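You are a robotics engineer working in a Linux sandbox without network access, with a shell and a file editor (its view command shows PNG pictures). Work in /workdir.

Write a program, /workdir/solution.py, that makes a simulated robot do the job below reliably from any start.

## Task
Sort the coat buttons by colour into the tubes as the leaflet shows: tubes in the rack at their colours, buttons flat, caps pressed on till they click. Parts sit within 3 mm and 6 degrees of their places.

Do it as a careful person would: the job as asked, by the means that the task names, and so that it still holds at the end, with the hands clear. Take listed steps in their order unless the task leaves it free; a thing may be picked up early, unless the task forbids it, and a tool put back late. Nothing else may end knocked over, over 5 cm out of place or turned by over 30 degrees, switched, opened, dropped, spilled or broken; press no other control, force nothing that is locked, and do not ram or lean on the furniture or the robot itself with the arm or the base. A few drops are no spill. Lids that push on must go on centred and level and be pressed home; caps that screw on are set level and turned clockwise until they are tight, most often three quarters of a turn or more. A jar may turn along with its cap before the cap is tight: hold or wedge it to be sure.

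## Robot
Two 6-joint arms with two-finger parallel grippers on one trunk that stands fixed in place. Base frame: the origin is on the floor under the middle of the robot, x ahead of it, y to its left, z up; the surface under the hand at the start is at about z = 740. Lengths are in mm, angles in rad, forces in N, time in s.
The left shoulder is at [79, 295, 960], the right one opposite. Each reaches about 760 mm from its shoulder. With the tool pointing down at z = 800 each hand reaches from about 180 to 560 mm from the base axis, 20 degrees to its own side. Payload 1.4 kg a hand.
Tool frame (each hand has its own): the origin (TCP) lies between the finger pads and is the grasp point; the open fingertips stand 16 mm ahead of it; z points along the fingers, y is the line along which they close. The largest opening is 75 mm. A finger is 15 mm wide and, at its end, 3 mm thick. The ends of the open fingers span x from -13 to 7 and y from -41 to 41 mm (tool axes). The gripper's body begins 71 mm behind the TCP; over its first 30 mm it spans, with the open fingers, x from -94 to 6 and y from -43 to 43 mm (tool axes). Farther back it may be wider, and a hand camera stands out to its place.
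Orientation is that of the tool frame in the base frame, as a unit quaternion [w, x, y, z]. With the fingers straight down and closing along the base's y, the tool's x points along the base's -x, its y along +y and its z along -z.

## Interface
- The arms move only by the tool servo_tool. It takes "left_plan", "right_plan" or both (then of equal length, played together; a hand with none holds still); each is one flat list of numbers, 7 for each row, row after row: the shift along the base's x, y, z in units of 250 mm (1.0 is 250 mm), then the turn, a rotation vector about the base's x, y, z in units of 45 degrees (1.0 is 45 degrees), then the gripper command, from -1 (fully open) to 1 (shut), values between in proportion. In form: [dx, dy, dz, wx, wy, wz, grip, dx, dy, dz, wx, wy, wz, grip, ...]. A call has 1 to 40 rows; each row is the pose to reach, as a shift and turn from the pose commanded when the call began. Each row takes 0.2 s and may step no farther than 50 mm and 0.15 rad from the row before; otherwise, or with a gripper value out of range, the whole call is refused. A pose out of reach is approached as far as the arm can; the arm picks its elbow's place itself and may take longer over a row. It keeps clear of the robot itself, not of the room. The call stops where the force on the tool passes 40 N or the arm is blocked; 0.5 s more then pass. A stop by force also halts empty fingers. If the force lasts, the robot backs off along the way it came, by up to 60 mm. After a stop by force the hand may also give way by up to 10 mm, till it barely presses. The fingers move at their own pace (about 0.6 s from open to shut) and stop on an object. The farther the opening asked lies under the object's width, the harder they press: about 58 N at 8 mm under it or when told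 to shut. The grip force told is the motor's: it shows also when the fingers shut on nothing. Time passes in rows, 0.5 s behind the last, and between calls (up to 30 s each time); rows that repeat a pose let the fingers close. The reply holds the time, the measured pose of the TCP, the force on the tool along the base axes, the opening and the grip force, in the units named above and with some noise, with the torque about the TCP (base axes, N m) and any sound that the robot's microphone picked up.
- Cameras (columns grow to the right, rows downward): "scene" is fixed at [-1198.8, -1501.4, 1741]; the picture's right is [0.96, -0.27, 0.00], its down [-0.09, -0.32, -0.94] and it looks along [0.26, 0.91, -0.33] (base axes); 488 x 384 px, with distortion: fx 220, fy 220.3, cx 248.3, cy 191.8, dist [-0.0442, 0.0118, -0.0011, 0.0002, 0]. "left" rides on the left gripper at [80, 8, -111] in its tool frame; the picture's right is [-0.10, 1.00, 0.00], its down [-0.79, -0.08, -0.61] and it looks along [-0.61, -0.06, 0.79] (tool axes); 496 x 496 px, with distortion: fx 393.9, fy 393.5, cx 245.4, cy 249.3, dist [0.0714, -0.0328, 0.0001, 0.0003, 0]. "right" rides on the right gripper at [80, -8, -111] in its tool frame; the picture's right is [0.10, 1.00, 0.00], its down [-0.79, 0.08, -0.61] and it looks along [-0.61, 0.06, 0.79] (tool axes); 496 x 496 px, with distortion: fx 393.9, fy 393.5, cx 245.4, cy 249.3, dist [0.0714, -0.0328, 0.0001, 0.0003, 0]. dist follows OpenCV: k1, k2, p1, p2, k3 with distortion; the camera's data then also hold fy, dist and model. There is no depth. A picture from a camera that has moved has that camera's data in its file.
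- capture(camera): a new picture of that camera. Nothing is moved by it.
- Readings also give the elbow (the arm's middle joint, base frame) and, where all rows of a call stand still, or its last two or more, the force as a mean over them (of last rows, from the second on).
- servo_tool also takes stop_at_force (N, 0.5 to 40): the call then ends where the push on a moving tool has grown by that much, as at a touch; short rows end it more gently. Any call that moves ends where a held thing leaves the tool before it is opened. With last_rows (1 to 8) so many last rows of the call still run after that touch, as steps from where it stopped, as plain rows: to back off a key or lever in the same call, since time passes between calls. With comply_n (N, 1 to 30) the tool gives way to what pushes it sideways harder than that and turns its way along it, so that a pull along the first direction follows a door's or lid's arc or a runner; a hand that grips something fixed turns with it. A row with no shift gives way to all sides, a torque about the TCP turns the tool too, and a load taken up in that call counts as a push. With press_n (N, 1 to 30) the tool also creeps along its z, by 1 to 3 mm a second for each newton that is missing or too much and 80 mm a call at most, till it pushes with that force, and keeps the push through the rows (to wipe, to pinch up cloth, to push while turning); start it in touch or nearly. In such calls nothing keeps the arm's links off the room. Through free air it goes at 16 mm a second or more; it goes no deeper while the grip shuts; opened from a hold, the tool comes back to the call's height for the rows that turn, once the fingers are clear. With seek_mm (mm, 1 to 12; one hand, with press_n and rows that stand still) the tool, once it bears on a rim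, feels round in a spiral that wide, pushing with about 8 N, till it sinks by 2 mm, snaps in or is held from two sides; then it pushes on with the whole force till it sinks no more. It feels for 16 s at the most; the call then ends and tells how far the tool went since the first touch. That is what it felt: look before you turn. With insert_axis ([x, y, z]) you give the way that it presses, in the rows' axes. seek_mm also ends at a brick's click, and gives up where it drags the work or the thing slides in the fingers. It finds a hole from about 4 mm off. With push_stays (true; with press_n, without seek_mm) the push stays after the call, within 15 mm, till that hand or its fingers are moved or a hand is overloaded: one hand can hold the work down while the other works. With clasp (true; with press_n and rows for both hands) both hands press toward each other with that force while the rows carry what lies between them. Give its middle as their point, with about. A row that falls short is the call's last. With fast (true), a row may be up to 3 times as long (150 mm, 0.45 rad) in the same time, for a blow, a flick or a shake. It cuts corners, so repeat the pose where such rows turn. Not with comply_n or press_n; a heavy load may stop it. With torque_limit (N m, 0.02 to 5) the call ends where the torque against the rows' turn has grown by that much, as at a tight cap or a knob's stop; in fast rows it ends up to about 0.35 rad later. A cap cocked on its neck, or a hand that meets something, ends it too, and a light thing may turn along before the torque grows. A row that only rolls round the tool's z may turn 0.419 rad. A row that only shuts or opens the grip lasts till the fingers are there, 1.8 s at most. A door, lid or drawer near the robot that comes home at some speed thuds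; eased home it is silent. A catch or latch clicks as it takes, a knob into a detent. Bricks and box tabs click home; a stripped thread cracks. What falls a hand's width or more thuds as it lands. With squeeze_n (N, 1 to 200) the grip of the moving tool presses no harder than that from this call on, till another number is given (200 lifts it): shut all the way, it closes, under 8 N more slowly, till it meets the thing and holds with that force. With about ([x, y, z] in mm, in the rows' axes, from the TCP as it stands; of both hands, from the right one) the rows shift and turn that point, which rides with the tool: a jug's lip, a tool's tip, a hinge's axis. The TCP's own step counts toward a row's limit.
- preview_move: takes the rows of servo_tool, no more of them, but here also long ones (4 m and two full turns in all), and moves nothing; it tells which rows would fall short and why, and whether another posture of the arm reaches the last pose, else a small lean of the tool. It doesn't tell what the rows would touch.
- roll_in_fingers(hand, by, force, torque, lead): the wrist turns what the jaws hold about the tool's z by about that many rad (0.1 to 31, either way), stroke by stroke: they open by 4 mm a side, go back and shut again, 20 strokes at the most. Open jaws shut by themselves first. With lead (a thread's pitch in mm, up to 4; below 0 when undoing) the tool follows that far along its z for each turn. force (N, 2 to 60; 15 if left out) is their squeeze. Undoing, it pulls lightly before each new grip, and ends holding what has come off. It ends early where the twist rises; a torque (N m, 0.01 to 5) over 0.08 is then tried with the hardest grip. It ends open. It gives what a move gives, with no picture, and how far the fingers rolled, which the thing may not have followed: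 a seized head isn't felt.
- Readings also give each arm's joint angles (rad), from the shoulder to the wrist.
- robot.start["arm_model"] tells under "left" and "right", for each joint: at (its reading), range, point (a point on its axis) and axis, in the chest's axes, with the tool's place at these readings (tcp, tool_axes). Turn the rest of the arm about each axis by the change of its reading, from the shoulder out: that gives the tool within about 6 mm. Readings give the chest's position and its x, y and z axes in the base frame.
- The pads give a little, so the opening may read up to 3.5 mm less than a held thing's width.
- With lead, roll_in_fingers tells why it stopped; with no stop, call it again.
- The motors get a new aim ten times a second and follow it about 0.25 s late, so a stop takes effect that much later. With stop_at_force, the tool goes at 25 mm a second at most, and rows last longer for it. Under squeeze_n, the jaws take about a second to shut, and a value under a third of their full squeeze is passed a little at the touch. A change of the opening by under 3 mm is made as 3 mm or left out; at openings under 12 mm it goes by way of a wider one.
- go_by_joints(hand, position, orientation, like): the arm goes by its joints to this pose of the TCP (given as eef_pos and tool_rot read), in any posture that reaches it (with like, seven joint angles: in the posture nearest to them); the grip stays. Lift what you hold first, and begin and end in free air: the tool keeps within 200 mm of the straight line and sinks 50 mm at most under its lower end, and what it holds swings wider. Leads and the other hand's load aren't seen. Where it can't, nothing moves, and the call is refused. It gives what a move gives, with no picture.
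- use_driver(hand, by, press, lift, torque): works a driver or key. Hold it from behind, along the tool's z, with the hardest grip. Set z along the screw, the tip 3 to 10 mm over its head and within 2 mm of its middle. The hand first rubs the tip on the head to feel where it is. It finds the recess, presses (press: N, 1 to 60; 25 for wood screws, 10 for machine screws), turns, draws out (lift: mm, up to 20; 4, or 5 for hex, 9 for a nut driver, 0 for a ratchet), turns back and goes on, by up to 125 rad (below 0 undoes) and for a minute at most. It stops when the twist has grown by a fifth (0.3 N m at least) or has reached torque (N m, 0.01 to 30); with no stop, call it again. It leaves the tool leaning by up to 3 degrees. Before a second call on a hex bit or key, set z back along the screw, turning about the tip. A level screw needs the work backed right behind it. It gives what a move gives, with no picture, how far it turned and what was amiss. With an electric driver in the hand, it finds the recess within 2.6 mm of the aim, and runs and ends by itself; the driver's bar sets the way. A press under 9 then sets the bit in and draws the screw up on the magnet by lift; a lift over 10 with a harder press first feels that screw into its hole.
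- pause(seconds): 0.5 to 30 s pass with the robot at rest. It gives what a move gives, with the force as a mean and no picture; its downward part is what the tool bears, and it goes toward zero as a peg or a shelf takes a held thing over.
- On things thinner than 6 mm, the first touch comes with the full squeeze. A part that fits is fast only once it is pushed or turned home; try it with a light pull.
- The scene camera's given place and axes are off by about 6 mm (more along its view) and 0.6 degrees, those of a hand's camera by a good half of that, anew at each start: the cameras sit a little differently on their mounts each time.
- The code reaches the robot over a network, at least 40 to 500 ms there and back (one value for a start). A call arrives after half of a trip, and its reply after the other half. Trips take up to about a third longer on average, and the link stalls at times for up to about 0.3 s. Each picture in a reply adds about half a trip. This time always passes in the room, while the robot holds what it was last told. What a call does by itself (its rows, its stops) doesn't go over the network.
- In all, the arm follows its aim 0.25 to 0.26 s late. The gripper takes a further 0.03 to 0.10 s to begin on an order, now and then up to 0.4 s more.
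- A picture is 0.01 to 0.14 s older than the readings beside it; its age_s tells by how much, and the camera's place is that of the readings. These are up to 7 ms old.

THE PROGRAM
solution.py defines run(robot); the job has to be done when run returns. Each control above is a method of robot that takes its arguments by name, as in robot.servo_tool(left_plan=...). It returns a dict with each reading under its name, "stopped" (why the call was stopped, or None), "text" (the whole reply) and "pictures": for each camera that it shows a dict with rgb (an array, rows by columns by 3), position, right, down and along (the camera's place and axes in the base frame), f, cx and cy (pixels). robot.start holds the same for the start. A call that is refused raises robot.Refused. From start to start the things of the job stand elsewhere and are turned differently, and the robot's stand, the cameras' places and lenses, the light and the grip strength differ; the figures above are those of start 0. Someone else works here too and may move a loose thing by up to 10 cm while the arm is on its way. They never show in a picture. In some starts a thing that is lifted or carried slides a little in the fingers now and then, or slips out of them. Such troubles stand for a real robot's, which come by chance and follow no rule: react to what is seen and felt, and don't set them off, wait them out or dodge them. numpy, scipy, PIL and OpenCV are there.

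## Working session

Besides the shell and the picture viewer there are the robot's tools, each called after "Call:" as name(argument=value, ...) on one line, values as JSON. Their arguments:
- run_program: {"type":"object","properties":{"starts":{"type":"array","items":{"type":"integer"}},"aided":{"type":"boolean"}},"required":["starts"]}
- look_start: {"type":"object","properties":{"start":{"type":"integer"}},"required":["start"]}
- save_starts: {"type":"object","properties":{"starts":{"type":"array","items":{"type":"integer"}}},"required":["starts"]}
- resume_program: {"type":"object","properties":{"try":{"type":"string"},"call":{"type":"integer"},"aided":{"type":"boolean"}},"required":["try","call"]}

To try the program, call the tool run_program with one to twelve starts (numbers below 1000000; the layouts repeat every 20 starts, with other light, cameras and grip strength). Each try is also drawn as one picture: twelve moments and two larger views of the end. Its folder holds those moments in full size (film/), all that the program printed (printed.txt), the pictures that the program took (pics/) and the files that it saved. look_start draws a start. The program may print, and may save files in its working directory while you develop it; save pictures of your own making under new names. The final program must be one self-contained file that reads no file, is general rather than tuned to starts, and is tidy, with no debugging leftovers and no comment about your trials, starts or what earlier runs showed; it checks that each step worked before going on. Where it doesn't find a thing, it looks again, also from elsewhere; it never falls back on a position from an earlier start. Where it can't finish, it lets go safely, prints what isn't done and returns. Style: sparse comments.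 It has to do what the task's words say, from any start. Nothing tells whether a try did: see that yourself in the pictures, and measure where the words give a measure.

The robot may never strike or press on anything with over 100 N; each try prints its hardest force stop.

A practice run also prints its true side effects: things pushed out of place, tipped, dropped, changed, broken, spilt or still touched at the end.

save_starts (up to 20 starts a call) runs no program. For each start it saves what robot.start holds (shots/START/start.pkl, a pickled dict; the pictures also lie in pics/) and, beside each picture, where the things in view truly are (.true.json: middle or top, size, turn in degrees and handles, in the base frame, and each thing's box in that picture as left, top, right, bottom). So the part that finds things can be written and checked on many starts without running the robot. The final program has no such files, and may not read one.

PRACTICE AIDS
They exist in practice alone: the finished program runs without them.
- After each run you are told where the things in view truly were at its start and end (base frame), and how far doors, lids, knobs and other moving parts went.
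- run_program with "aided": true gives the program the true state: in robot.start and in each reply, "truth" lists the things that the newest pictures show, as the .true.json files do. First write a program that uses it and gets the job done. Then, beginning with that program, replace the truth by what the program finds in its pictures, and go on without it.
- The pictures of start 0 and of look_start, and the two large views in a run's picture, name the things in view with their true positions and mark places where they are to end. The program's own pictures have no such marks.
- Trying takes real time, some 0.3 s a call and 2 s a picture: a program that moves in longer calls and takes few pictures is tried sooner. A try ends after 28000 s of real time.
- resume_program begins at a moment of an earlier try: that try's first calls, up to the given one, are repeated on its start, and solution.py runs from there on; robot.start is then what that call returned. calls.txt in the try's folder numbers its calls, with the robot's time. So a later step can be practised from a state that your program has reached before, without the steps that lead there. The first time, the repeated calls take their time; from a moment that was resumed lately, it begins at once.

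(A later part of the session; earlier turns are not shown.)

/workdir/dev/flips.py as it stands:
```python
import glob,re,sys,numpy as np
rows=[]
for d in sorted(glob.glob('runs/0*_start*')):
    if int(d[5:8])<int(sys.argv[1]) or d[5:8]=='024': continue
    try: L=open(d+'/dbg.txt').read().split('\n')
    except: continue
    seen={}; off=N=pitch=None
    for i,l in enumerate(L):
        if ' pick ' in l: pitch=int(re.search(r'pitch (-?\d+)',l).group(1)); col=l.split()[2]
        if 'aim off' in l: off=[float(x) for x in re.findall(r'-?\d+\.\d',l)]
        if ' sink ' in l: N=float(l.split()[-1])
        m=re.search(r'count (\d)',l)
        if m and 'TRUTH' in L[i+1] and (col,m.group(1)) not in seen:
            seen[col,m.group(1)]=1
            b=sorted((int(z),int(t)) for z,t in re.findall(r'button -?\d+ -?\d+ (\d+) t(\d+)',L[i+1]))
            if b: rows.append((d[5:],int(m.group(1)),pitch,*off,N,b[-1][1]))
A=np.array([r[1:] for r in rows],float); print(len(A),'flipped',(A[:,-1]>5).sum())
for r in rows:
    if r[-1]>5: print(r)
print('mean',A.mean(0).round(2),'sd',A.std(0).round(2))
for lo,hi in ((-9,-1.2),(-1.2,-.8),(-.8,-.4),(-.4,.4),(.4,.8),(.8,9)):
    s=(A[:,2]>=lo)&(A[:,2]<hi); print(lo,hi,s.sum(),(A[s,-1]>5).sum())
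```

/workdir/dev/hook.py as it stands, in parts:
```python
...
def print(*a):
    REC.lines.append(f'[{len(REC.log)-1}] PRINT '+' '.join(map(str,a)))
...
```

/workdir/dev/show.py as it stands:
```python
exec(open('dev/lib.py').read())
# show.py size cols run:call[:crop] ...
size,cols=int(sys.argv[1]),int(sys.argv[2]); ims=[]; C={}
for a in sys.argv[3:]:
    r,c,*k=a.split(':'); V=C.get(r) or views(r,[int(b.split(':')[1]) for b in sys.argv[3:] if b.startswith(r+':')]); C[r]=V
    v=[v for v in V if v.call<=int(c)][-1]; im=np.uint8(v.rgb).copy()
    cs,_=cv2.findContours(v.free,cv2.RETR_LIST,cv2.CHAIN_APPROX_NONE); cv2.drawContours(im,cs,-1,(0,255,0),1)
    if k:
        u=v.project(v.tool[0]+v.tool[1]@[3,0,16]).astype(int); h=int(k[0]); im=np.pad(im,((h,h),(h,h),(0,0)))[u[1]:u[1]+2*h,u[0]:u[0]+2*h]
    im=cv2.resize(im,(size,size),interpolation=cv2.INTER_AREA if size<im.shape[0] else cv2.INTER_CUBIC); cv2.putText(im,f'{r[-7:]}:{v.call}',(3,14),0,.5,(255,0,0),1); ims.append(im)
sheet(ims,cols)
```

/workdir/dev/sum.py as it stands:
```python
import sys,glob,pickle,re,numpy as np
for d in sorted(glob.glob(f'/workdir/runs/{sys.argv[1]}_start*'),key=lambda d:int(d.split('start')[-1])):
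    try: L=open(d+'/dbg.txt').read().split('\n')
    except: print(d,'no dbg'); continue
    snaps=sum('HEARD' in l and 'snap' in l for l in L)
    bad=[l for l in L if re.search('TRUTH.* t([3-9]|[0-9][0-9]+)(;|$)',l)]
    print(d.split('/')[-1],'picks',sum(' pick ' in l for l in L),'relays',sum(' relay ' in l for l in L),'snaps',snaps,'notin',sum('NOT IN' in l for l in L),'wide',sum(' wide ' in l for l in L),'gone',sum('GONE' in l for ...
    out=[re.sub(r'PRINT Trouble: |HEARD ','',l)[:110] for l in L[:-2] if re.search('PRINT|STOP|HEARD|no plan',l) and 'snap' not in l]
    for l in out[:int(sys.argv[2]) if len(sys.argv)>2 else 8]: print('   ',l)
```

Call:
run_program(starts=[23,27,29,30,31,34,35,36], aided=true)

```text
start 23: the program ran to its end; ended at 1027 s after 1096 calls; force stops 0; side effects: none; picture: runs/027_start23/film.png
truly, at the start (base frame, mm): tube rack middle [326.0, -89.0, 752.0], turned 161.0 degrees; blue-banded tube middle [466.0, -366.0, 763.0], turned -100.0 degrees; coat button middle [358.0, 197.0, 747.0], turned -37.0 degrees; coat button middle [444.0, 141.0, 747.0], turned -88.0 degrees; coat button middle [298.0, 89.0, 747.0], turned -89.0 degrees; yellow-banded tube middle [324.0, -340.0, 763.0], turned -100.0 degrees; coat button middle [478.0, 197.0, 747.0], turned -46.0 degrees; coat button middle [329.0, 142.0, 747.0], turned -50.0 degrees; coat button middle [416.0, 83.0, 747.0], turned -10.0 degrees; pink-banded tube middle [537.0, -379.0, 763.0], turned -100.0 degrees; coat button middle [304.0, 200.0, 747.0], turned -36.0 degrees; coat button middle [385.0, 143.0, 747.0], turned -46.0 degrees; coat button middle [469.0, 84.0, 747.0], turned -48.0 degrees; cream-banded tube middle [395.0, -353.0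, 763.0], turned -100.0 degrees; coat button middle [420.0, 197.0, 747.0], turned -70.0 degrees; coat button middle [357.0, 84.0, 747.0], turned -91.0 degrees
truly, at the end (base frame, mm): tube rack middle [326.0, -90.0, 752.0], turned 161.0 degrees; blue-banded tube middle [418.0, -129.0, 771.0], turned -66.0 degrees; coat button middle [417.0, -130.0, 771.0], turned -113.0 degrees; coat button middle [419.0, -129.0, 765.0], turned -102.0 degrees; coat button middle [418.0, -128.0, 759.0], turned -123.0 degrees; yellow-banded tube middle [356.0, -106.0, 771.0], turned -63.0 degrees; coat button middle [355.0, -107.0, 771.0], turned -79.0 degrees; coat button middle [356.0, -105.0, 765.0], turned -63.0 degrees; coat button middle [356.0, -105.0, 759.0], turned -40.0 degrees; pink-banded tube middle [293.0, -84.0, 771.0], turned -52.0 degrees; coat button middle [294.0, -85.0, 765.0], turned -74.0 degrees; coat button middle [293.0, -83.0, 759.0], turned -64.0 degrees; coat button middle [292.0, -84.0, 771.0], turned -74.0 degrees; cream-banded tube middle [230.0, -63.0, 771.0], turned -41.0 degrees; coat button middle [230.0, -63.0, 759.0], turned -117.0 degrees; coat button middle [230.0, -64.0, 765.0], turned -92.0 degrees

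start 27: the program ran to its end; ended at 853 s after 745 calls; force stops 0; side effects: none; picture: runs/027_start27/film.png
truly, at the start (base frame, mm): tube rack middle [359.0, 63.0, 752.0], turned 49.0 degrees; blue-banded tube middle [396.0, -165.0, 763.0], turned -91.0 degrees; coat button middle [348.0, 392.0, 747.0], turned -40.0 degrees; coat button middle [431.0, 332.0, 747.0], turned -91.0 degrees; coat button middle [283.0, 286.0, 747.0], turned -91.0 degrees; yellow-banded tube middle [252.0, -162.0, 763.0], turned -91.0 degrees; coat button middle [467.0, 387.0, 747.0], turned -48.0 degrees; coat button middle [316.0, 338.0, 747.0], turned -53.0 degrees; coat button middle [401.0, 276.0, 747.0], turned -12.0 degrees; pink-banded tube middle [468.0, -166.0, 763.0], turned -91.0 degrees; coat button middle [294.0, 397.0, 747.0], turned -38.0 degrees; coat button middle [373.0, 337.0, 747.0], turned -48.0 degrees; coat button middle [454.0, 274.0, 747.0], turned -50.0 degrees; cream-banded tube middle [324.0, -163.0, 763.0], turned -91.0 degrees; coat button middle [410.0, 390.0, 747.0], turned -72.0 degrees; coat button middle [342.0, 279.0, 747.0], turned -94.0 degrees
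truly, at the end (base frame, mm): tube rack middle [359.0, 63.0, 752.0], turned 49.0 degrees; blue-banded tube middle [288.0, -8.0, 771.0], turned -60.0 degrees; coat button middle [288.0, -7.0, 759.0], turned -113.0 degrees; coat button middle [288.0, -7.0, 771.0], turned -153.0 degrees; coat button middle [288.0, -9.0, 765.0], turned -110.0 degrees; yellow-banded tube middle [332.0, 42.0, 771.0], turned -72.0 degrees; coat button middle [332.0, 41.0, 771.0], turned -103.0 degrees; coat button middle [331.0, 41.0, 759.0], turned -103.0 degrees; coat button middle [331.0, 41.0, 765.0], turned -50.0 degrees; pink-banded tube middle [376.0, 92.0, 771.0], turned -55.0 degrees; coat button middle [375.0, 93.0, 771.0], turned -100.0 degrees; coat button middle [375.0, 91.0, 765.0], turned -80.0 degrees; coat button middle [376.0, 92.0, 759.0], turned -68.0 degrees; cream-banded tube middle [420.0, 141.0, 771.0], turned -55.0 degrees; coat button middle [419.0, 140.0, 765.0], turned -107.0 degrees; coat button middle [419.0, 142.0, 759.0], turned -114.0 degrees

start 29: the program ran to its end; ended at 767 s after 759 calls; force stops 0; side effects: none; picture: runs/027_start29/film.png
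truly, at the start (base frame, mm): tube rack middle [411.0, -43.0, 752.0], turned 168.0 degrees; blue-banded tube middle [423.0, -247.0, 763.0], turned -75.0 degrees; coat button middle [391.0, 248.0, 747.0], turned -35.0 degrees; coat button middle [478.0, 195.0, 747.0], turned -87.0 degrees; coat button middle [334.0, 139.0, 747.0], turned -87.0 degrees; yellow-banded tube middle [284.0, -284.0, 763.0], turned -75.0 degrees; coat button middle [363.0, 192.0, 747.0], turned -49.0 degrees; coat button middle [452.0, 137.0, 747.0], turned -8.0 degrees; coat button middle [337.0, 250.0, 747.0], turned -34.0 degrees; coat button middle [419.0, 195.0, 747.0], turned -44.0 degrees; coat button middle [505.0, 139.0, 747.0], turned -46.0 degrees; cream-banded tube middle [353.0, -266.0, 763.0], turned -75.0 degrees; coat button middle [452.0, 251.0, 747.0], turned -68.0 degrees; coat button middle [393.0, 135.0, 747.0], turned -89.0 degrees; tube cap middle [372.0, -334.0, 751.0], turned -75.0 degrees; tube cap middle [511.0, -297.0, 751.0], turned -75.0 degrees
truly, at the end (base frame, mm): tube rack middle [411.0, -43.0, 752.0], turned 168.0 degrees; blue-banded tube middle [507.0, -70.0, 771.0], turned -58.0 degrees; coat button middle [507.0, -69.0, 771.0], turned -64.0 degrees; coat button middle [506.0, -70.0, 765.0], turned -122.0 degrees; coat button middle [506.0, -69.0, 759.0], turned -122.0 degrees; yellow-banded tube middle [284.0, -284.0, 763.0], turned -75.0 degrees; coat button middle [511.0, 253.0, 747.0], turned -44.0 degrees; coat button middle [363.0, 194.0, 747.0], turned -49.0 degrees; coat button middle [453.0, 138.0, 747.0], turned -8.0 degrees; pink-banded tube middle [377.0, -42.0, 771.0], turned -79.0 degrees; coat button middle [378.0, -41.0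, 759.0], turned -73.0 degrees; coat button middle [377.0, -42.0, 771.0], turned -84.0 degrees; coat button middle [377.0, -43.0, 765.0], turned -86.0 degrees; cream-banded tube middle [312.0, -28.0, 771.0], turned -31.0 degrees; coat button middle [313.0, -28.0, 765.0], turned -114.0 degrees; tube cap middle [372.0, -334.0, 751.0], turned -75.0 degrees

start 30: the program ran to its end; ended at 1586 s after 1275 calls; force stops 1, the hardest at 40 N; side effects: none; picture: runs/027_start30/film.png
truly, at the start (base frame, mm): tube rack middle [539.0, 46.0, 752.0], turned -73.0 degrees; blue-banded tube middle [586.0, -183.0, 763.0], turned -81.0 degrees; coat button middle [455.0, 370.0, 747.0], turned -32.0 degrees; coat button middle [405.0, 257.0, 747.0], turned -83.0 degrees; yellow-banded tube middle [444.0, -204.0, 763.0], turned -81.0 degrees; coat button middle [574.0, 382.0, 747.0], turned -40.0 degrees; coat button middle [430.0, 313.0, 747.0], turned -45.0 degrees; coat button middle [524.0, 263.0, 747.0], turned -4.0 degrees; pink-banded tube middle [658.0, -172.0, 763.0], turned -81.0 degrees; coat button middle [401.0, 368.0, 747.0], turned -30.0 degrees; coat button middle [487.0, 319.0, 747.0], turned -40.0 degrees; coat button middle [576.0, 269.0, 747.0], turned -42.0 degrees; cream-banded tube middle [515.0, -194.0, 763.0], turned -81.0 degrees; coat button middle [516.0, 377.0, 747.0], turned -64.0 degrees; coat button middle [465.0, 258.0, 747.0], turned -86.0 degrees; tube cap middle [526.0, -264.0, 751.0], turned -81.0 degrees
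truly, at the end (base frame, mm): tube rack middle [540.0, 46.0, 752.0], turned -73.0 degrees; blue-banded tube middle [517.0, 143.0, 771.0], turned -18.0 degrees; coat button middle [517.0, 143.0, 771.0], turned -59.0 degrees; coat button middle [517.0, 144.0, 759.0], turned -107.0 degrees; coat button middle [516.0, 142.0, 765.0], turned -1.0 degrees; yellow-banded tube middle [537.0, 80.0, 771.0], turned -35.0 degrees; coat button middle [537.0, 80.0, 765.0], turned -86.0 degrees; coat button middle [538.0, 79.0, 771.0], turned -74.0 degrees; pink-banded tube middle [556.0, 16.0, 771.0], turned -59.0 degrees; coat button middle [556.0, 15.0, 771.0], turned -67.0 degrees; coat button middle [555.0, 16.0, 759.0], turned -73.0 degrees; cream-banded tube middle [575.0, -47.0, 771.0], turned -66.0 degrees; coat button middle [575.0, -46.0, 765.0], turned -145.0 degrees; coat button middle [575.0, -46.0, 759.0], turned -147.0 degrees; tube cap middle [526.0, -264.0, 751.0], turned -81.0 degrees; tube cap middle [668.0, -242.0, 751.0], turned -81.0 degrees

start 31: the program ran to its end; ended at 1184 s after 1078 calls; force stops 0; side effects: none; picture: runs/027_start31/film.png
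truly, at the start (base frame, mm): tube rack middle [418.0, -94.0, 752.0], turned 21.0 degrees; blue-banded tube middle [443.0, -288.0, 763.0], turned -100.0 degrees; coat button middle [399.0, 173.0, 747.0], turned -34.0 degrees; coat button middle [489.0, 122.0, 747.0], turned -85.0 degrees; coat button middle [345.0, 62.0, 747.0], turned -86.0 degrees; yellow-banded tube middle [301.0, -263.0, 763.0], turned -100.0 degrees; coat button middle [519.0, 180.0, 747.0], turned -43.0 degrees; coat button middle [464.0, 63.0, 747.0], turned -6.0 degrees; pink-banded tube middle [514.0, -300.0, 763.0], turned -100.0 degrees; coat button middle [345.0, 173.0, 747.0], turned -32.0 degrees; coat button middle [430.0, 121.0, 747.0], turned -43.0 degrees; cream-banded tube middle [372.0, -275.0, 763.0], turned -100.0 degrees; coat button middle [461.0, 177.0, 747.0], turned -67.0 degrees; coat button middle [405.0, 60.0, 747.0], turned -88.0 degrees; tube cap middle [360.0, -345.0, 751.0], turned -100.0 degrees; tube cap middle [502.0, -370.0, 751.0], turned -100.0 degrees
truly, at the end (base frame, mm): tube rack middle [418.0, -95.0, 752.0], turned 21.0 degrees; blue-banded tube middle [323.0, -126.0, 771.0], turned -67.0 degrees; coat button middle [322.0, -125.0, 771.0], turned -77.0 degrees; coat button middle [324.0, -127.0, 765.0], turned -121.0 degrees; coat button middle [323.0, -126.0, 759.0], turned -109.0 degrees; yellow-banded tube middle [385.0, -102.0, 771.0], turned -76.0 degrees; coat button middle [385.0, -103.0, 765.0], turned -64.0 degrees; coat button middle [384.0, -102.0, 759.0], turned -68.0 degrees; coat button middle [386.0, -101.0, 771.0], turned -38.0 degrees; pink-banded tube middle [446.0, -78.0, 771.0], turned -66.0 degrees; coat button middle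 [445.0, -77.0, 759.0], turned -33.0 degrees; coat button middle [447.0, -78.0, 771.0], turned -73.0 degrees; coat button middle [445.0, -79.0, 765.0], turned -65.0 degrees; cream-banded tube middle [507.0, -53.0, 771.0], turned -73.0 degrees; coat button middle [507.0, -54.0, 759.0], turned -96.0 degrees; coat button middle [508.0, -53.0, 765.0], turned -107.0 degrees

start 34: the program ran to its end; ended at 883 s after 954 calls; force stops 0; side effects: none; picture: runs/027_start34/film.png
truly, at the start (base frame, mm): tube rack middle [402.0, 24.0, 752.0], turned -78.0 degrees; blue-banded tube middle [360.0, -221.0, 763.0], turned -84.0 degrees; coat button middle [297.0, 365.0, 747.0], turned -40.0 degrees; coat button middle [380.0, 305.0, 747.0], turned -91.0 degrees; coat button middle [416.0, 359.0, 747.0], turned -49.0 degrees; coat button middle [265.0, 312.0, 747.0], turned -53.0 degrees; coat button middle [350.0, 249.0, 747.0], turned -12.0 degrees; pink-banded tube middle [432.0, -214.0, 763.0], turned -84.0 degrees; coat button middle [321.0, 310.0, 747.0], turned -49.0 degrees; coat button middle [403.0, 247.0, 747.0], turned -50.0 degrees; cream-banded tube middle [288.0, -228.0, 763.0], turned -84.0 degrees; coat button middle [359.0, 363.0, 747.0], turned -73.0 degrees; coat button middle [290.0, 252.0, 747.0], turned -94.0 degrees; tube cap middle [296.0, -299.0, 751.0], turned -84.0 degrees; tube cap middle [439.0, -285.0, 751.0], turned -84.0 degrees; tube cap middle [224.0, -306.0, 751.0], turned -84.0 degrees
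truly, at the end (base frame, mm): tube rack middle [401.0, 24.0, 752.0], turned -78.0 degrees; blue-banded tube middle [387.0, 123.0, 771.0], turned -46.0 degrees; coat button middle [388.0, 123.0, 765.0], turned -83.0 degrees; coat button middle [388.0, 124.0, 759.0], turned -122.0 degrees; coat button middle [387.0, 122.0, 771.0], turned 165.0 degrees; yellow-banded tube middle [400.0, 58.0, 771.0], turned -3.0 degrees; coat button middle [401.0, 57.0, 771.0], turned -98.0 degrees; coat button middle [401.0, 59.0, 765.0], turned -45.0 degrees; pink-banded tube middle [414.0, -7.0, 771.0], turned -57.0 degrees; coat button middle [414.0, -8.0, 771.0], turned -144.0 degrees; coat button middle [415.0, -8.0, 765.0], turned -85.0 degrees; coat button middle [413.0, -8.0, 759.0], turned -83.0 degrees; cream-banded tube middle [427.0, -72.0, 771.0], turned -67.0 degrees; coat button middle [427.0, -71.0, 759.0], turned -131.0 degrees; coat button middle [426.0, -72.0, 765.0], turned -95.0 degrees; tube cap middle [296.0, -299.0, 751.0], turned -84.0 degrees

start 35: the program ran to its end; ended at 940 s after 816 calls; force stops 0; side effects: none; picture: runs/027_start35/film.png
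truly, at the start (base frame, mm): tube rack middle [406.0, 55.0, 752.0], turned 7.0 degrees; blue-banded tube middle [440.0, -117.0, 763.0], turned -84.0 degrees; coat button middle [394.0, 419.0, 747.0], turned -33.0 degrees; coat button middle [484.0, 369.0, 747.0], turned -84.0 degrees; coat button middle [342.0, 307.0, 747.0], turned -85.0 degrees; yellow-banded tube middle [297.0, -133.0, 763.0], turned -84.0 degrees; coat button middle [513.0, 428.0, 747.0], turned -42.0 degrees; coat button middle [368.0, 362.0, 747.0], turned -46.0 degrees; coat button middle [460.0, 310.0, 747.0], turned -5.0 degrees; pink-banded tube middle [511.0, -110.0, 763.0], turned -84.0 degrees; coat button middle [340.0, 418.0, 747.0], turned -31.0 degrees; coat button middle [425.0, 367.0, 747.0], turned -42.0 degrees; coat button middle [513.0, 314.0, 747.0], turned -43.0 degrees; cream-banded tube middle [368.0, -125.0, 763.0], turned -84.0 degrees; coat button middle [456.0, 424.0, 747.0], turned -66.0 degrees; coat button middle [401.0, 306.0, 747.0], turned -87.0 degrees
truly, at the end (base frame, mm): tube rack middle [405.0, 54.0, 752.0], turned 7.0 degrees; blue-banded tube middle [307.0, 48.0, 771.0], turned -54.0 degrees; coat button middle [307.0, 49.0, 759.0], turned -97.0 degrees; coat button middle [307.0, 49.0, 771.0], turned -145.0 degrees; coat button middle [307.0, 48.0, 765.0], turned -141.0 degrees; yellow-banded tube middle [371.0, 57.0, 771.0], turned -70.0 degrees; coat button middle [371.0, 58.0, 765.0], turned -103.0 degrees; coat button middle [372.0, 57.0, 771.0], turned -49.0 degrees; pink-banded tube middle [438.0, 65.0, 771.0], turned -59.0 degrees; coat button middle [437.0, 64.0, 771.0], turned -82.0 degrees; coat button middle [438.0, 65.0, 765.0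], turned -85.0 degrees; coat button middle [437.0, 66.0, 759.0], turned -79.0 degrees; cream-banded tube middle [503.0, 74.0, 771.0], turned -56.0 degrees; coat button middle [502.0, 74.0, 765.0], turned -94.0 degrees; tube cap middle [376.0, -196.0, 751.0], turned -84.0 degrees; tube cap middle [519.0, -180.0, 751.0], turned -84.0 degrees

start 36: the program ran to its end; ended at 184 s after 148 calls; force stops 0; side effects: tube yellow is still touched; picture: runs/027_start36/film.png
truly, at the start (base frame, mm): tube rack middle [408.0, 93.0, 752.0], turned -89.0 degrees; blue-banded tube middle [418.0, -136.0, 763.0], turned -86.0 degrees; coat button middle [341.0, 439.0, 747.0], turned -37.0 degrees; coat button middle [427.0, 383.0, 747.0], turned -88.0 degrees; coat button middle [280.0, 331.0, 747.0], turned -89.0 degrees; yellow-banded tube middle [274.0, -145.0, 763.0], turned -86.0 degrees; coat button middle [460.0, 439.0, 747.0], turned -46.0 degrees; coat button middle [311.0, 384.0, 747.0], turned -50.0 degrees; coat button middle [399.0, 325.0, 747.0], turned -10.0 degrees; coat button middle [287.0, 442.0, 747.0], turned -36.0 degrees; coat button middle [368.0, 385.0, 747.0], turned -46.0 degrees; coat button middle [452.0, 326.0, 747.0], turned -48.0 degrees; cream-banded tube middle [346.0, -140.0, 763.0], turned -86.0 degrees; coat button middle [403.0, 439.0, 747.0], turned -70.0 degrees; coat button middle [340.0, 326.0, 747.0], turned -91.0 degrees; tube cap middle [351.0, -211.0, 751.0], turned -86.0 degrees
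truly, at the end (base frame, mm): tube rack middle [408.0, 93.0, 752.0], turned -89.0 degrees; yellow-banded tube middle [274.0, -145.0, 803.0], turned -86.0 degrees; cream-banded tube middle [346.0, -140.0, 763.0], turned -86.0 degrees; tube cap middle [351.0, -211.0, 751.0], turned -86.0 degrees; tube cap middle [495.0, -202.0, 751.0], turned -86.0 degrees; tube cap middle [279.0, -216.0, 751.0], turned -86.0 degrees; tube cap middle [423.0, -206.0, 751.0], turned -86.0 degrees; tube tray middle [384.0, -174.0, 746.0], turned -86.0 degrees
```

```bash
cd /workdir; sed -i 's/,L\[-2\]\[:90\])/,re.sub(r"(; )?the \\w+ cap has not clicked","",L[-2])[:130] if snaps==0 else L[-2][:130])/' dev/sum.py; python3 dev/sum.py 027 7 | cut -c1-200; python3 dev/flips.py 27 | head -5; tail -22 runs/027_start36/dbg.txt | cut -c1-200
```

```text
027_start23 picks 17 relays 0 snaps 0 notin 16 wide 3 gone 0 tilted 0 [1096] PRINT Not done: 
    [287] STOP stopped in row 3 (right hand): the held thing left the tool; the commanded pose is now the measured
    [288] the blue button was not gripped well
    [371] STOP stopped in row 2 (left hand): the held thing left the tool; the commanded pose is now the measured 
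    [371] the blue button slipped out of the fingers
027_start27 picks 15 relays 0 snaps 0 notin 1 wide 3 gone 0 tilted 0 [745] PRINT Not done: 
027_start29 picks 18 relays 0 snaps 0 notin 5 wide 3 gone 0 tilted 0 [759] PRINT Not done: the yellow tube is not in the rack; the yellow tube has 0 of its 3 buttons
    [109] the fingers did not get down to the yellow tube
    [119] the fingers did not get down to the yellow tube
    [127] the fingers did not get down to the yellow tube
    [135] the fingers did not get down to the yellow tube
    [145] the fingers did not get down to the yellow tube
    [156] the fingers did not get down to the pink tube
027_start30 picks 24 relays 4 snaps 0 notin 16 wide 5 gone 1 tilted 2 [1275] PRINT Not done: 
    [1153] STOP stopped in row 2 (right hand): the force on the tool passed its limit at 40 N (the readings are fr
    [1153] the right arm was stopped: stopped in row 2 (right hand): the force on the tool passed its limit at 40 
    [1169] the fingers did not get down to the cream button
    [1182] the fingers did not get down to the cream button
027_start31 picks 15 relays 0 snaps 0 notin 15 wide 3 gone 0 tilted 0 [1078] PRINT Not done: 
027_start34 picks 21 relays 4 snaps 0 notin 5 wide 3 gone 3 tilted 0 [954] PRINT Not done: 
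    [171] no loose yellow tube is to be seen within reach
    [213] no loose yellow tube is to be seen within reach
027_start35 picks 15 relays 0 snaps 0 notin 4 wide 3 gone 0 tilted 0 [816] PRINT Not done: 
027_start36 picks 2 relays 0 snaps 0 notin 0 wide 0 gone 0 tilted 0 [148] PRINT Not done: the yellow tube is not in the rack; the pink tube is not in the rack; the cream tube is not in the rack; the
    [127] the left arm was stopped: out of reach
    [128] the left arm was stopped: out of reach
    [129] the left arm was stopped: out of reach
    [130] the left arm was stopped: out of reach
    [131] the left arm was stopped: out of reach
    [132] the left arm was stopped: out of reach
    [133] the left arm was stopped: out of reach
74 flipped 1
('027_start30', 2, 7, -0.1, 0.2, -0.6, 4.8, 180)
mean [ 1.91  7.95 -0.2   0.04 -1.63  4.12  2.43] sd [ 0.79  8.64  0.79  0.67  0.81  0.74 20.78]
-9 -1.2 8 0
-1.2 -0.8 9 0
[138] PRINT Trouble: the left arm was stopped: out of reach
[139] OUT ['row 1 (row 1: the arm would meet the other arm; short by 24.0 mm and 0.0 rad)']
[139] PRINT Trouble: the left arm was stopped: out of reach
[140] OUT ['row 1 (row 1: the arm would meet the other arm; short by 25.0 mm and 0.0 rad)']
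[140] PRINT Trouble: the left arm was stopped: out of reach
[141] OUT ['row 1 (row 1: the arm would meet the other arm; short by 26.0 mm and 0.0 rad)']
[141] PRINT Trouble: the left arm was stopped: out of reach
[142] OUT ['row 1 (row 1: the arm would meet the other arm; short by 24.0 mm and 0.0 rad)']
[142] PRINT Trouble: the left arm was stopped: out of reach
[143] OUT ['row 1 (row 1: the arm would meet the other arm; short by 25.0 mm and 0.0 rad)']
[143] PRINT Trouble: the left arm was stopped: out of reach
[144] OUT ['row 1 (row 1: the arm would meet the other arm; short by 24.0 mm and 0.0 rad)']
[144] PRINT Trouble: the left arm was stopped: out of reach
[145] OUT ['row 1 (row 1: the arm would meet the other arm; short by 25.0 mm and 0.0 rad)']
[145] PRINT Trouble: the left arm was stopped: out of reach
[146] OUT ['row 1 (row 1: the arm would meet the other arm; short by 25.0 mm and 0.0 rad)']
[146] PRINT Trouble: the left arm was stopped: out of reach
[147] OUT ['row 1 (row 1: the arm would meet the other arm; short by 26.0 mm and 0.0 rad)']
[147] PRINT Trouble: the left arm was stopped: out of reach
[148] OUT ['row 1 (row 1: the arm would meet the other arm; short by 25.0 mm and 0.0 rad)']
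[148] PRINT Trouble: the left arm was stopped: out of reach
[148] PRINT Not done: the yellow tube is not in the rack; the pink tube is not in the rack; the cream tube is not in the rack; the blue tube has 0 of its 3 buttons; the yellow tube has 0 of its 3 butt
```

```bash
cd /workdir && sed -n 1,200p runs/027_start36/dbg.txt | awk -F'[][]' '$2>100 && $2<129' | cut -c1-220; echo ---29; awk -F'[][]' '$2>98 && $2<121' runs/027_start29/dbg.txt | cut -c1-200; echo ---30; awk -F'[][]' '$2>1128 && $2<1200' runs/027_start30/dbg.txt | cut -c1-200; echo ---34;  awk -F'[][]' '$2>40 && $2<300' runs/027_start34/dbg.txt | grep -E "loose|pick|GONE|relay|plan|PRINT" | cut -c1-200
```

```text
[105]     sink 9.5 7.5 4.7 3.3 0.4 0.7 -0.2 -1.2 -2.1 -4.4 -6.8 -9.3 | xy [-0.5 -0.6] worst [1.5 0.6] N 2.1
[106]   held [-0.6  0.0 -0.4] tilt -0.4 share 0.81 seen 0.84 w 35.0
[106]   aim off [-0.3 -0.3 -8.6]
[110]   check [ 0.2 -0.2 -0.0] tilt [-0.1 -0.4] share 0.99
[110]   TRUTH tube 413 192 771 t0
[112] pick yellow tube left pitch 11 swing 0.0
[115]   see yellow tube [10.0 -3.8  1.6] z 746.4
[119]   see yellow tube [0.6 0.2 0.1] z 746.5
[126]   grip miss [ 0.2 -0.3 -0.5] width 35.2
[127] OUT ['row 2 (row 2: the arm would meet the other arm; short by 19.0 mm and 0.0 rad)']
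[127] PRINT Trouble: the left arm was stopped: out of reach
[128] OUT ['row 1 (row 1: the arm would meet the other arm; short by 27.0 mm and 0.0 rad)']
[128] PRINT Trouble: the left arm was stopped: out of reach
---29
[101]   see cream tube [ 3.0 -0.3 -0.5] z 743.8
[103] pick cream tube right pitch 0 swing 0.0
[107]   see cream tube [ 3.6  0.0 -0.4] z 744.0
[107]     down n 1 low 24.5 end [ 1.9 24.5  4.7] maxN 4.7
[108]   see yellow tube [0.0 0.0 0.0] z 744.0
[108]     down n 1 low 45.5 end [ 1.9 45.5  4.7] maxN 4.7
[109] PRINT Trouble: the fingers did not get down to the yellow tube
[111] pick yellow tube right pitch 0 swing 0.6
[115]   see yellow tube [-0.1 -0.1  0.2] z 744.2
[117]   see yellow tube [ 0.6  0.0 -0.4] z 743.8
[119] PRINT Trouble: the fingers did not get down to the yellow tube
---30
[1129] pick cream button right pitch 23 swing 0.0
[1132]   see cream button [ 3.6 11.5 -2.8] z 737.2
[1137]   see cream button [ 5.4  6.8 -6.8] z 730.4
[1153] STOP stopped in row 2 (right hand): the force on the tool passed its limit at 40 N (the readings are from after the stop); the commanded pose is now the measured one
[1153] OUT []
[1153] PRINT Trouble: the right arm was stopped: stopped in row 2 (right hand): the force on the tool passed its limit at 40 N (the readings are from after the stop); the commanded pose is now the mea
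[1155] pick cream button right pitch 23 swing 0.0
[1160]   see cream button [-3.3 -4.1 -0.2] z 730.2
[1164]   see cream button [10.3 13.0 -9.8] z 720.4
[1166]     down n 3 low 13.9 end [15.7 13.9  4.9] maxN 4.9
[1168]     sink 19.9 19.9 19.5 | xy [-14.8  -0.1] worst [0.0 0.0] N 3.1
[1168]   floor 19.1
[1169] PRINT Trouble: the fingers did not get down to the cream button
[1171] pick cream button right pitch 23 swing 0.6
[1175]   see cream button [-20.1  -5.7  -3.1] z 717.3
[1178]     down n 4 low 10.8 end [ 0.7 10.8  5.7] maxN 5.7
[1179]   see cream button [ 6.1 12.8  3.2] z 720.5
[1179]     down n 1 low 15.0 end [13.7 15.0  5.8] maxN 5.8
[1181]     sink 21.0 20.5 20.4 | xy [-12.7   3.8] worst [0.0 0.0] N 5.2
[1181]   floor 19.9
[1182] PRINT Trouble: the fingers did not get down to the cream button
[1184] pick cream button right pitch 23 swing -0.6
[1188]   see cream button GONE
---34
[70] loose blt5 351 -226, yet3 207 -241, crt3 279 -233, pit7 424 -219, blc3 286 -304, yec4 430 -289, crc5 358 -297, pic2 214 -311
[72] pick blue tube right pitch 16 swing 0.0
[120] relay 50 [290.0   0.0 740.0]
[120] pick yellow tube right pitch 0 swing -0.6
[125] pick cream tube right pitch 9 swing 0.6
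[146] loose crt2 211 -240, crt3 283 -233, pit4 426 -218, blc3 290 -303, yec3 435 -289, crc5 362 -296, pic2 218 -310, yet1 210 -241
[165] relay 50 [290.0   0.0 740.0]
[165] pick yellow tube right pitch 0 swing -0.6
[171]   see yellow tube GONE
[171] loose crt2 211 -240, crt3 283 -233, pit4 426 -218, blc3 290 -303, yec3 435 -289, crc5 362 -296, pic2 218 -310
[171] PRINT Trouble: no loose yellow tube is to be seen within reach
[188] loose crt2 212 -239, crt2 282 -233, pit5 426 -218, blc3 290 -303, yec4 435 -289, crc4 362 -296, pic2 218 -310, yet1 210 -242
[207] relay 50 [290.0   0.0 740.0]
[207] pick yellow tube right pitch 0 swing -0.6
[213]   see yellow tube GONE
[213] loose crt2 212 -239, crt2 282 -233, pit5 426 -218, blc3 290 -303, yec4 435 -289, crc4 362 -296, pic2 218 -310
[213] PRINT Trouble: no loose yellow tube is to be seen within reach
[230] loose crt2 211 -239, crt3 282 -232, pit5 426 -218, blc3 290 -303, yec3 435 -288, crc4 362 -296, pic2 218 -311, yet1 210 -242
[249] relay 50 [290.0   0.0 740.0]
[249] pick yellow tube right pitch 0 swing -0.6
[277] pick yellow tube left pitch 0 swing 0.0
```

```bash
cd /workdir && awk -F'[][]' '$2>100 && $2<160' runs/027_start29/dbg.txt | cut -c1-160 | head -24; python3 dev/show.py 330 4 027_start34:123 027_start34:168 027_start34:171 027_start34:252 027_start30:1132 027_start30:1137 027_start30:1160 027_start30:1164; grep -E "relay|floor|sink" runs/027_start30/dbg.txt | awk -F'[][]' '$2>1080 && $2<1130' | cut -c1-200
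```

```text
[101]   see cream tube [ 3.0 -0.3 -0.5] z 743.8
[103] pick cream tube right pitch 0 swing 0.0
[107]   see cream tube [ 3.6  0.0 -0.4] z 744.0
[107]     down n 1 low 24.5 end [ 1.9 24.5  4.7] maxN 4.7
[108]   see yellow tube [0.0 0.0 0.0] z 744.0
[108]     down n 1 low 45.5 end [ 1.9 45.5  4.7] maxN 4.7
[109] PRINT Trouble: the fingers did not get down to the yellow tube
[111] pick yellow tube right pitch 0 swing 0.6
[115]   see yellow tube [-0.1 -0.1  0.2] z 744.2
[117]   see yellow tube [ 0.6  0.0 -0.4] z 743.8
[119] PRINT Trouble: the fingers did not get down to the yellow tube
[121] pick yellow tube right pitch 0 swing -0.6
[125]   see yellow tube [-0.6  0.8 -0.2] z 743.7
[126]   see yellow tube [ 0.0  0.0 -0.1] z 743.6
[127] PRINT Trouble: the fingers did not get down to the yellow tube
[129] pick yellow tube right pitch 0 swing 0.0
[133]   see yellow tube [ 0.0 -0.1  0.4] z 744.0
[134]   see yellow tube [-0.0 -0.0  0.1] z 744.1
[135] PRINT Trouble: the fingers did not get down to the yellow tube
[137] pick yellow tube right pitch 0 swing 0.6
[141]   see yellow tube [ 0.4 -0.5  0.3] z 744.4
[144]   see yellow tube [-0.0 -0.4 -0.3] z 744.1
[145] PRINT Trouble: the fingers did not get down to the yellow tube
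[147] pick pink tube right pitch 0 swing 0.0
[1088] relay 32 [340.0   0.0 740.0]
[1102]     sink 6.1 5.1 1.6 -0.9 -1.3 -1.5 -1.6 | xy [-1.5 -1.3] worst [1.8 1.6] N 3.8
[1102]   floor -2.0
[1123]     sink 9.2 7.4 5.1 2.3 2.3 2.1 2.1 | xy [ 0.3 -0.4] worst [0.0 0.0] N 4.2
```

View /workdir/dev/m0.png

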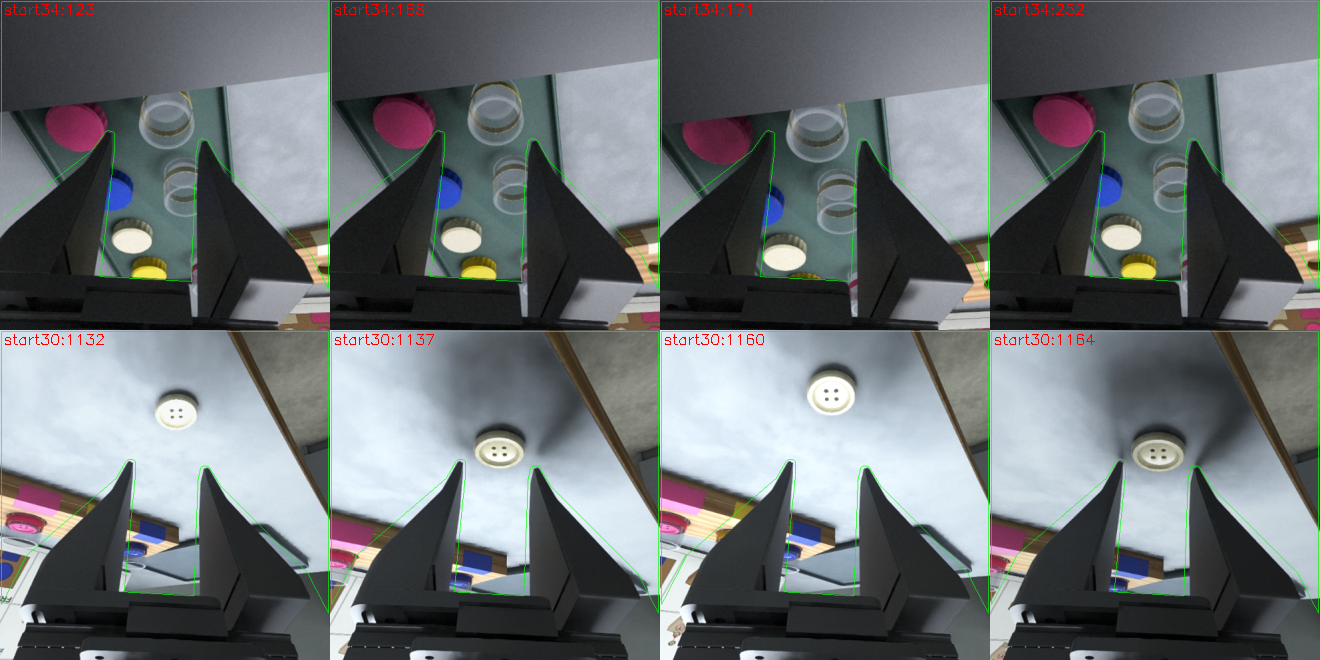

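```bash
cd /workdir && cat > dev/calls.py <<'EOF'
import pickle,numpy as np,sys
np.set_printoptions(suppress=True,precision=1)
log,notes=pickle.load(open(f'/workdir/runs/{sys.argv[1]}/log.pkl','rb'))
for i in range(int(sys.argv[2]),int(sys.argv[3])+1):
    n,kw,o=log[i]
    if n!='servo_tool': print(i,n); continue
    h='left' if 'left_plan' in kw else 'right'; pl=kw[h+'_plan']
    print(i,h[0],o[h+'_eef_pos'],o[h+'_width'],len(pl)//7,np.array(pl[-7:-4])*250,'F',o[h+'_contact_force'])
EOF
python3 dev/calls.py 027_start30 1136 1153; n=$(grep -n "t180" runs/027_start30/dbg.txt | head -1 | cut -d: -f1); sed -n "$((n-26)),${n}p" runs/027_start30/dbg.txt | cut -c1-150; awk -F'[][]' '$2>345 && $2<375' runs/027_start23/dbg.txt | cut -c1-150; python3 dev/aimerr2.py 27 27
```

```text
1136 r [344.7, 14.6, 770.9] 39.6 2 [-4.  -4.3 -3.9] F [-1.6, -2.4, 0.7]
1137 capture
1138 r [343.9, 14.3, 762.4] 39.3 3 [ 9.3 12.4 -5.3] F [-5.9, -6.7, 5.5]
1139 r [344.4, 14.7, 762.5] 39.3 2 [6.2 7.6 2.6] F [-4.3, -6.3, 5.7]
1140 r [344.9, 14.8, 762.5] 39.3 2 [6.5 6.6 2.2] F [-4.6, -5.6, 7.6]
1141 r [345.3, 14.8, 762.6] 39.3 2 [6.6 6.  2.2] F [-5.5, -7.0, 8.7]
1142 r [345.7, 14.9, 762.4] 39.3 2 [5.6 6.3 1.9] F [-6.6, -8.9, 10.1]
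1143 r [346.1, 15.0, 762.3] 39.3 2 [5.4 6.  2.1] F [-7.5, -10.1, 12.7]
1144 r [346.6, 15.4, 762.5] 39.3 2 [5.2 5.7 2. ] F [-7.1, -9.3, 13.1]
1145 r [346.8, 15.4, 762.1] 39.3 2 [5.1 4.8 1.3] F [-11.1, -13.4, 15.3]
1146 r [347.0, 15.2, 762.0] 39.3 2 [4.6 5.1 1.8] F [-10.4, -13.5, 16.8]
1147 r [347.5, 15.6, 761.8] 39.3 2 [4.6 5.  2. ] F [-12.1, -13.8, 18.6]
1148 r [347.8, 15.8, 761.6] 39.3 2 [4.3 4.4 1.6] F [-12.5, -16.2, 20.6]
1149 r [348.0, 16.0, 761.4] 39.3 2 [3.9 4.1 1.4] F [-11.5, -14.3, 25.5]
1150 r [348.3, 16.1, 761.4] 39.3 2 [3.6 3.9 1.4] F [-11.4, -14.2, 26.8]
1151 r [348.5, 16.2, 761.2] 39.3 2 [3.3 3.8 1.1] F [-11.2, -16.7, 29.3]
1152 r [348.4, 16.4, 761.1] 39.3 2 [2.3 4.3 1.2] F [-15.8, -20.1, 28.5]
1153 r [333.9, 2.0, 762.0] 39.6 2 [2.2 4.2 1.3] F [1.5, 1.0, 0.5]
[345]   aim off [ 0.2 -0.3 -1.5]
[349]   count 1 [24.7 -2.2  3.8 -0.4]
[349]   TRUTH tube 516 143 771 t0; button 516 144 759 t0
[351] pick blue button left pitch 7 swing 0.0
[354]   see blue button [ 0.8 -2.1 -1.9] z 742.2
[358]   see blue button [-0.5 -0.7  1.4] z 743.6
[364]     sink 7.1 5.4 2.6 1.6 1.4 1.3 | xy [-0.2 -0.4] worst [0.0 0.0] N 5.8
[364]   floor 0.9
[365]   see blue button [-0.8  1.3  0.0] z 744.5
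[368]   grip miss [ 0.6 -1.1 -0.7] width 26.7
[373]   held [ 0.6 -0.1  0.0] holes 0.18 -0.1 share 0.98
[373]   aim off [-1.0  0.1 25.8]
[375]   held [ 0.6 -0.1  0.0] holes 0.20 -0.3 share 0.81
[375]   aim off [-2.6  0.4 10.6]
[383]     sink 10.6 8.1 4.8 3.8 1.5 -1.0 -1.2 -1.2 -1.3 | xy [-1.1 -0.4] worst [1.1 0.8] N 4.3
[384]   held [ 0.5 -0.0  0.0] holes 0.30 -0.2 share 0.58
[384]   aim off [-1.2 -0.4 -0.6]
[384]   NOT IN
[398]     sink 4.6 6.7 6.4 6.6 0.9 0.9 0.6 0.4 -0.1 -0.1 -0.3 -0.3 -0.8 | xy [0.2 0.0] worst [4.8 0.6] N 4.2
[399]   held [0.2 0.1 0.0] holes 0.30 -0.2 share 0.78
[399]   aim off [-0.2  0.5 -0.6]
[399]   NOT IN
[414]     sink 4.6 4.4 4.6 2.1 0.1 2.0 0.6 0.2 0.0 -0.3 -0.4 -0.7 -0.5 -1.0 | xy [0.4 0.1] worst [1.1 0.4] N 4.8
[415]   held [0.3 0.0 0.0] holes 0.30 -0.1 share 0.88
[415]   aim off [-0.1  0.2 -0.6]
[419]   count 2 [ 0.7 63.3  1.6 -3.9]
[419]   TRUTH tube 516 143 771 t0; button 516 144 759 t0; button 516 143 765 t180
[346]   count 1 [39.8 11.6 -0.1  2.8]
[346]   TRUTH tube 418 -127 771 t0; button 417 -126 759 t0
[349] pick blue button left pitch 23 swing 0.0
[352]   see blue button [ 1.1 -3.3 -2.9] z 741.1
[356]   see blue button [-1.0 -0.4  0.3] z 741.4
[363]     sink 7.0 5.3 3.4 2.2 0.8 0.7 0.7 | xy [ 1.1 -0.1] worst [1.1 0.1] N 5.2
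[363]   floor 0.1
[364]   see blue button [-2.6 -0.4 -0.0] z 741.5
[370]   grip miss [-1.2  0.3  0.1] width 26.0
[371] STOP stopped in row 2 (left hand): the held thing left the tool; the commanded pose is now the measured one
[371] OUT []
[371] SLIP at [350.7 196.0 791.1]
[371] PRINT Trouble: the blue button slipped out of the fingers
[373] pick blue button left pitch 23 swing 0.0
plain 115 mean [ 0.11 -0.06 -0.1 ] sd [0.63 0.47 0.55] corr xz -0.59
wide 0 mean [nan nan nan] sd [nan nan nan] corr xz nan
027_start23 24 mean [-0.23  0.07  0.35] sd [0.58 0.5  0.36]
027_start27 12 mean [ 0.8  -0.08 -0.89] sd [0.5  0.5  0.55]
027_start29 13 mean [-0.01 -0.17 -0.06] sd [0.68 0.39 0.39]
027_start30 26 mean [ 0.01 -0.03 -0.14] sd [0.59 0.47 0.53]
027_start31 24 mean [ 0.32 -0.14 -0.17] sd [0.53 0.54 0.43]
027_start34 16 mean [ 0.03 -0.1  -0.05] sd [0.44 0.24 0.36]/workdir/dev/aimerr2.py:20: RuntimeWarning: Mean of empty slice.
  for name,s in (('plain',A[:,7]==0),('wide',A[:,7]>0)): print(name,s.sum(),'mean',E[s].mean(0),'sd',E[s].std(0),'corr xz',np.corrcoef(E[s,0],E[s,2])[0,1].round(2))
numpy/_core/_methods.py:136: RuntimeWarning: invalid value encountered in divide
  ret = um.true_divide(
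numpy/_core/_methods.py:222: RuntimeWarning: Degrees of freedom <= 0 for slice
  ret = _var(a, axis=axis, dtype=dtype, out=out, ddof=ddof,
numpy/_core/_methods.py:180: RuntimeWarning: invalid value encountered in divide
  arrmean = um.true_divide(arrmean, div, out=arrmean,
numpy/_core/_methods.py:211: RuntimeWarning: invalid value encountered in divide
  ret = um.true_divide(
numpy/lib/_function_base_impl.py:571: RuntimeWarning: Mean of empty slice.
  avg = a.mean(axis, **keepdims_kw)
numpy/lib/_function_base_impl.py:3057: RuntimeWarning: Degrees of freedom <= 0 for slice
  c = cov(x, y, rowvar, dtype=dtype)
numpy/lib/_function_base_impl.py:2914: RuntimeWarning: divide by zero encountered in divide
  c *= np.true_divide(1, fact)
numpy/lib/_function_base_impl.py:2914: RuntimeWarning: invalid value encountered in multiply
  c *= np.true_divide(1, fact)
```

```bash
cd /workdir && python3 dev/drops.py 26 27 >/dev/null; python3 - <<'EOF'
import pickle,numpy as np
R=pickle.load(open('/workdir/dev/drops.pkl','rb'))
for run in sorted({r['run'] for r in R}):
    print(run,' '.join('%d/%.1f%s'%(r['a']['centre'][2]-793,r['off'][2],'*' if abs((r['b']['yaw']-r['a']['yaw']+180)%360-180)>8 or r['b']['tilt']>5 else '') for r in R if r['run']==run))
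for z in range(-4,2):
    d=[abs((r['b']['yaw']-r['a']['yaw']+180)%360-180) for r in R if r['a']['centre'][2]-793==z]
    if d: print(z,len(d),np.percentile(d,[50,75,90]).round())
EOF
grep -h -B1 "NOT IN" runs/027_start{23,30,31}/dbg.txt | grep "aim off" | sed 's/.*aim off//' | tr -d '\n' | cut -c1-1000
```

```text
026_start23 -2/-4.2 -1/-0.4 -3/-1.8 -2/-1.2 -2/-0.8 -2/-1.8 -2/-1.9 -2/-2.3 -1/-0.8 -2/-2.7 -3/-3.3
026_start25 -2/-2.1 -1/-4.3 -2/-3.7 -1/-1.0 -3/-2.3* -3/-2.4 -2/-1.6* -2/-1.1 -3/-2.0* -1/-0.3 -1/-0.4
026_start26 -2/-1.6 -3/-4.4 -3/-3.9 -2/-1.6 -2/-2.3 -4/-2.6 -2/-2.2 -2/-2.3 -2/0.5 -1/-1.5 -2/-1.8
026_start27 -2/-2.4 -2/-4.8 -1/-1.5 -1/-1.7 -1/-3.0 -4/-5.0 -1/-1.2
026_start28 -2/-2.4 -2/-2.1 -2/-1.6 -2/-2.7
026_start29 -2/-2.0 0/-1.1*
027_start23 -1/-0.9 -2/-1.1 -1/-0.2 -3/-2.7 -2/-1.9 -1/-0.6 -2/-2.0* -2/-1.8 -2/-1.7 -3/-2.9 -1/-1.3*
027_start27 -1/-2.3 -1/-2.9* -1/-1.7 -2/-2.5 -2/-2.7 -2/-1.8 -2/-3.1* -1/-2.5
027_start29 -2/-2.0 -3/-2.5
027_start30 -2/-1.5 0/-0.6* -1/-0.3 -2/-1.4 0/-0.3* -2/-1.4 0/-0.5 0/-0.3 -2/-1.2 0/-0.8 0/-1.0
027_start34 -1/-1.3 -2/-2.2 -2/-1.8 -2/-2.1* -1/-1.1 -2/-2.6 -2/-2.1 -2/-2.3 -1/-1.1* -1/-0.7 -3/-2.1
-4 2 [2. 2. 2.]
-3 11 [1. 6. 9.]
-2 45 [3. 6. 8.]
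-1 24 [2. 7. 9.]
0 7 [ 2. 12. 45.]
 [ 0.9 -0.0 -2.7] [ 0.7  0.6 -2.6] [-3.4 -0.2 -1.2] [ 1.8 -0.2 -0.6] [ 0.5  0.9 -0.0] [-0.4  0.8 -0.2] [-1.3  0.3  1.2] [-0.4  0.3 -0.1] [0.2 0.7 3.3] [-2.8  0.0 -1.7] [-2.4 -0.7 -0.5] [ 0.4  0.2 -0.6] [-3.9 -0.3 -0.8] [-1.8  0.5 -1.7] [-3.8  0.4 -1.1] [-2.1 -0.2 -1.2] [-2.9  0.3 -0.3] [-1.2 -0.4 -0.6] [-0.2  0.5 -0.6] [-1.1  0.1 -0.2] [ 0.1  0.3 -0.3] [-1.0  0.4 -0.4] [-1.3  0.7 -0.3] [-0.1 -0.4 -0.4] [ 0.2  0.0 -0.3] [-4.1 -0.5  0.3] [ 1.5 -0.3 -0.4] [ 1.4  0.2 -0.1] [-0.9  0.4 -0.3] [-3.1  0.1 -0.6] [-1.6 -1.1  0.6] [ 3.3 -1.4 -0.8] [ 0.9 -0.2 -2.8] [-0.7  2.0 -0.5] [-2.1  0.6 -0.5] [-1.8 -0.1 -1.6] [-1.7 -0.5 -2.2] [ 0.5 -1.0 -0.3] [-0.2 -0.6 -0.1] [ 0.0  0.6 -0.3] [ 0.4  0.0 -0.7] [ 0.2 -0.1 -0.1] [ 0.4 -1.6  2.2] [ 1.4  1.4 -0.4] [-3.3  1.1  0.1] [-4.2 -0.3  0.3] [0.4 0.1 1.9]
```

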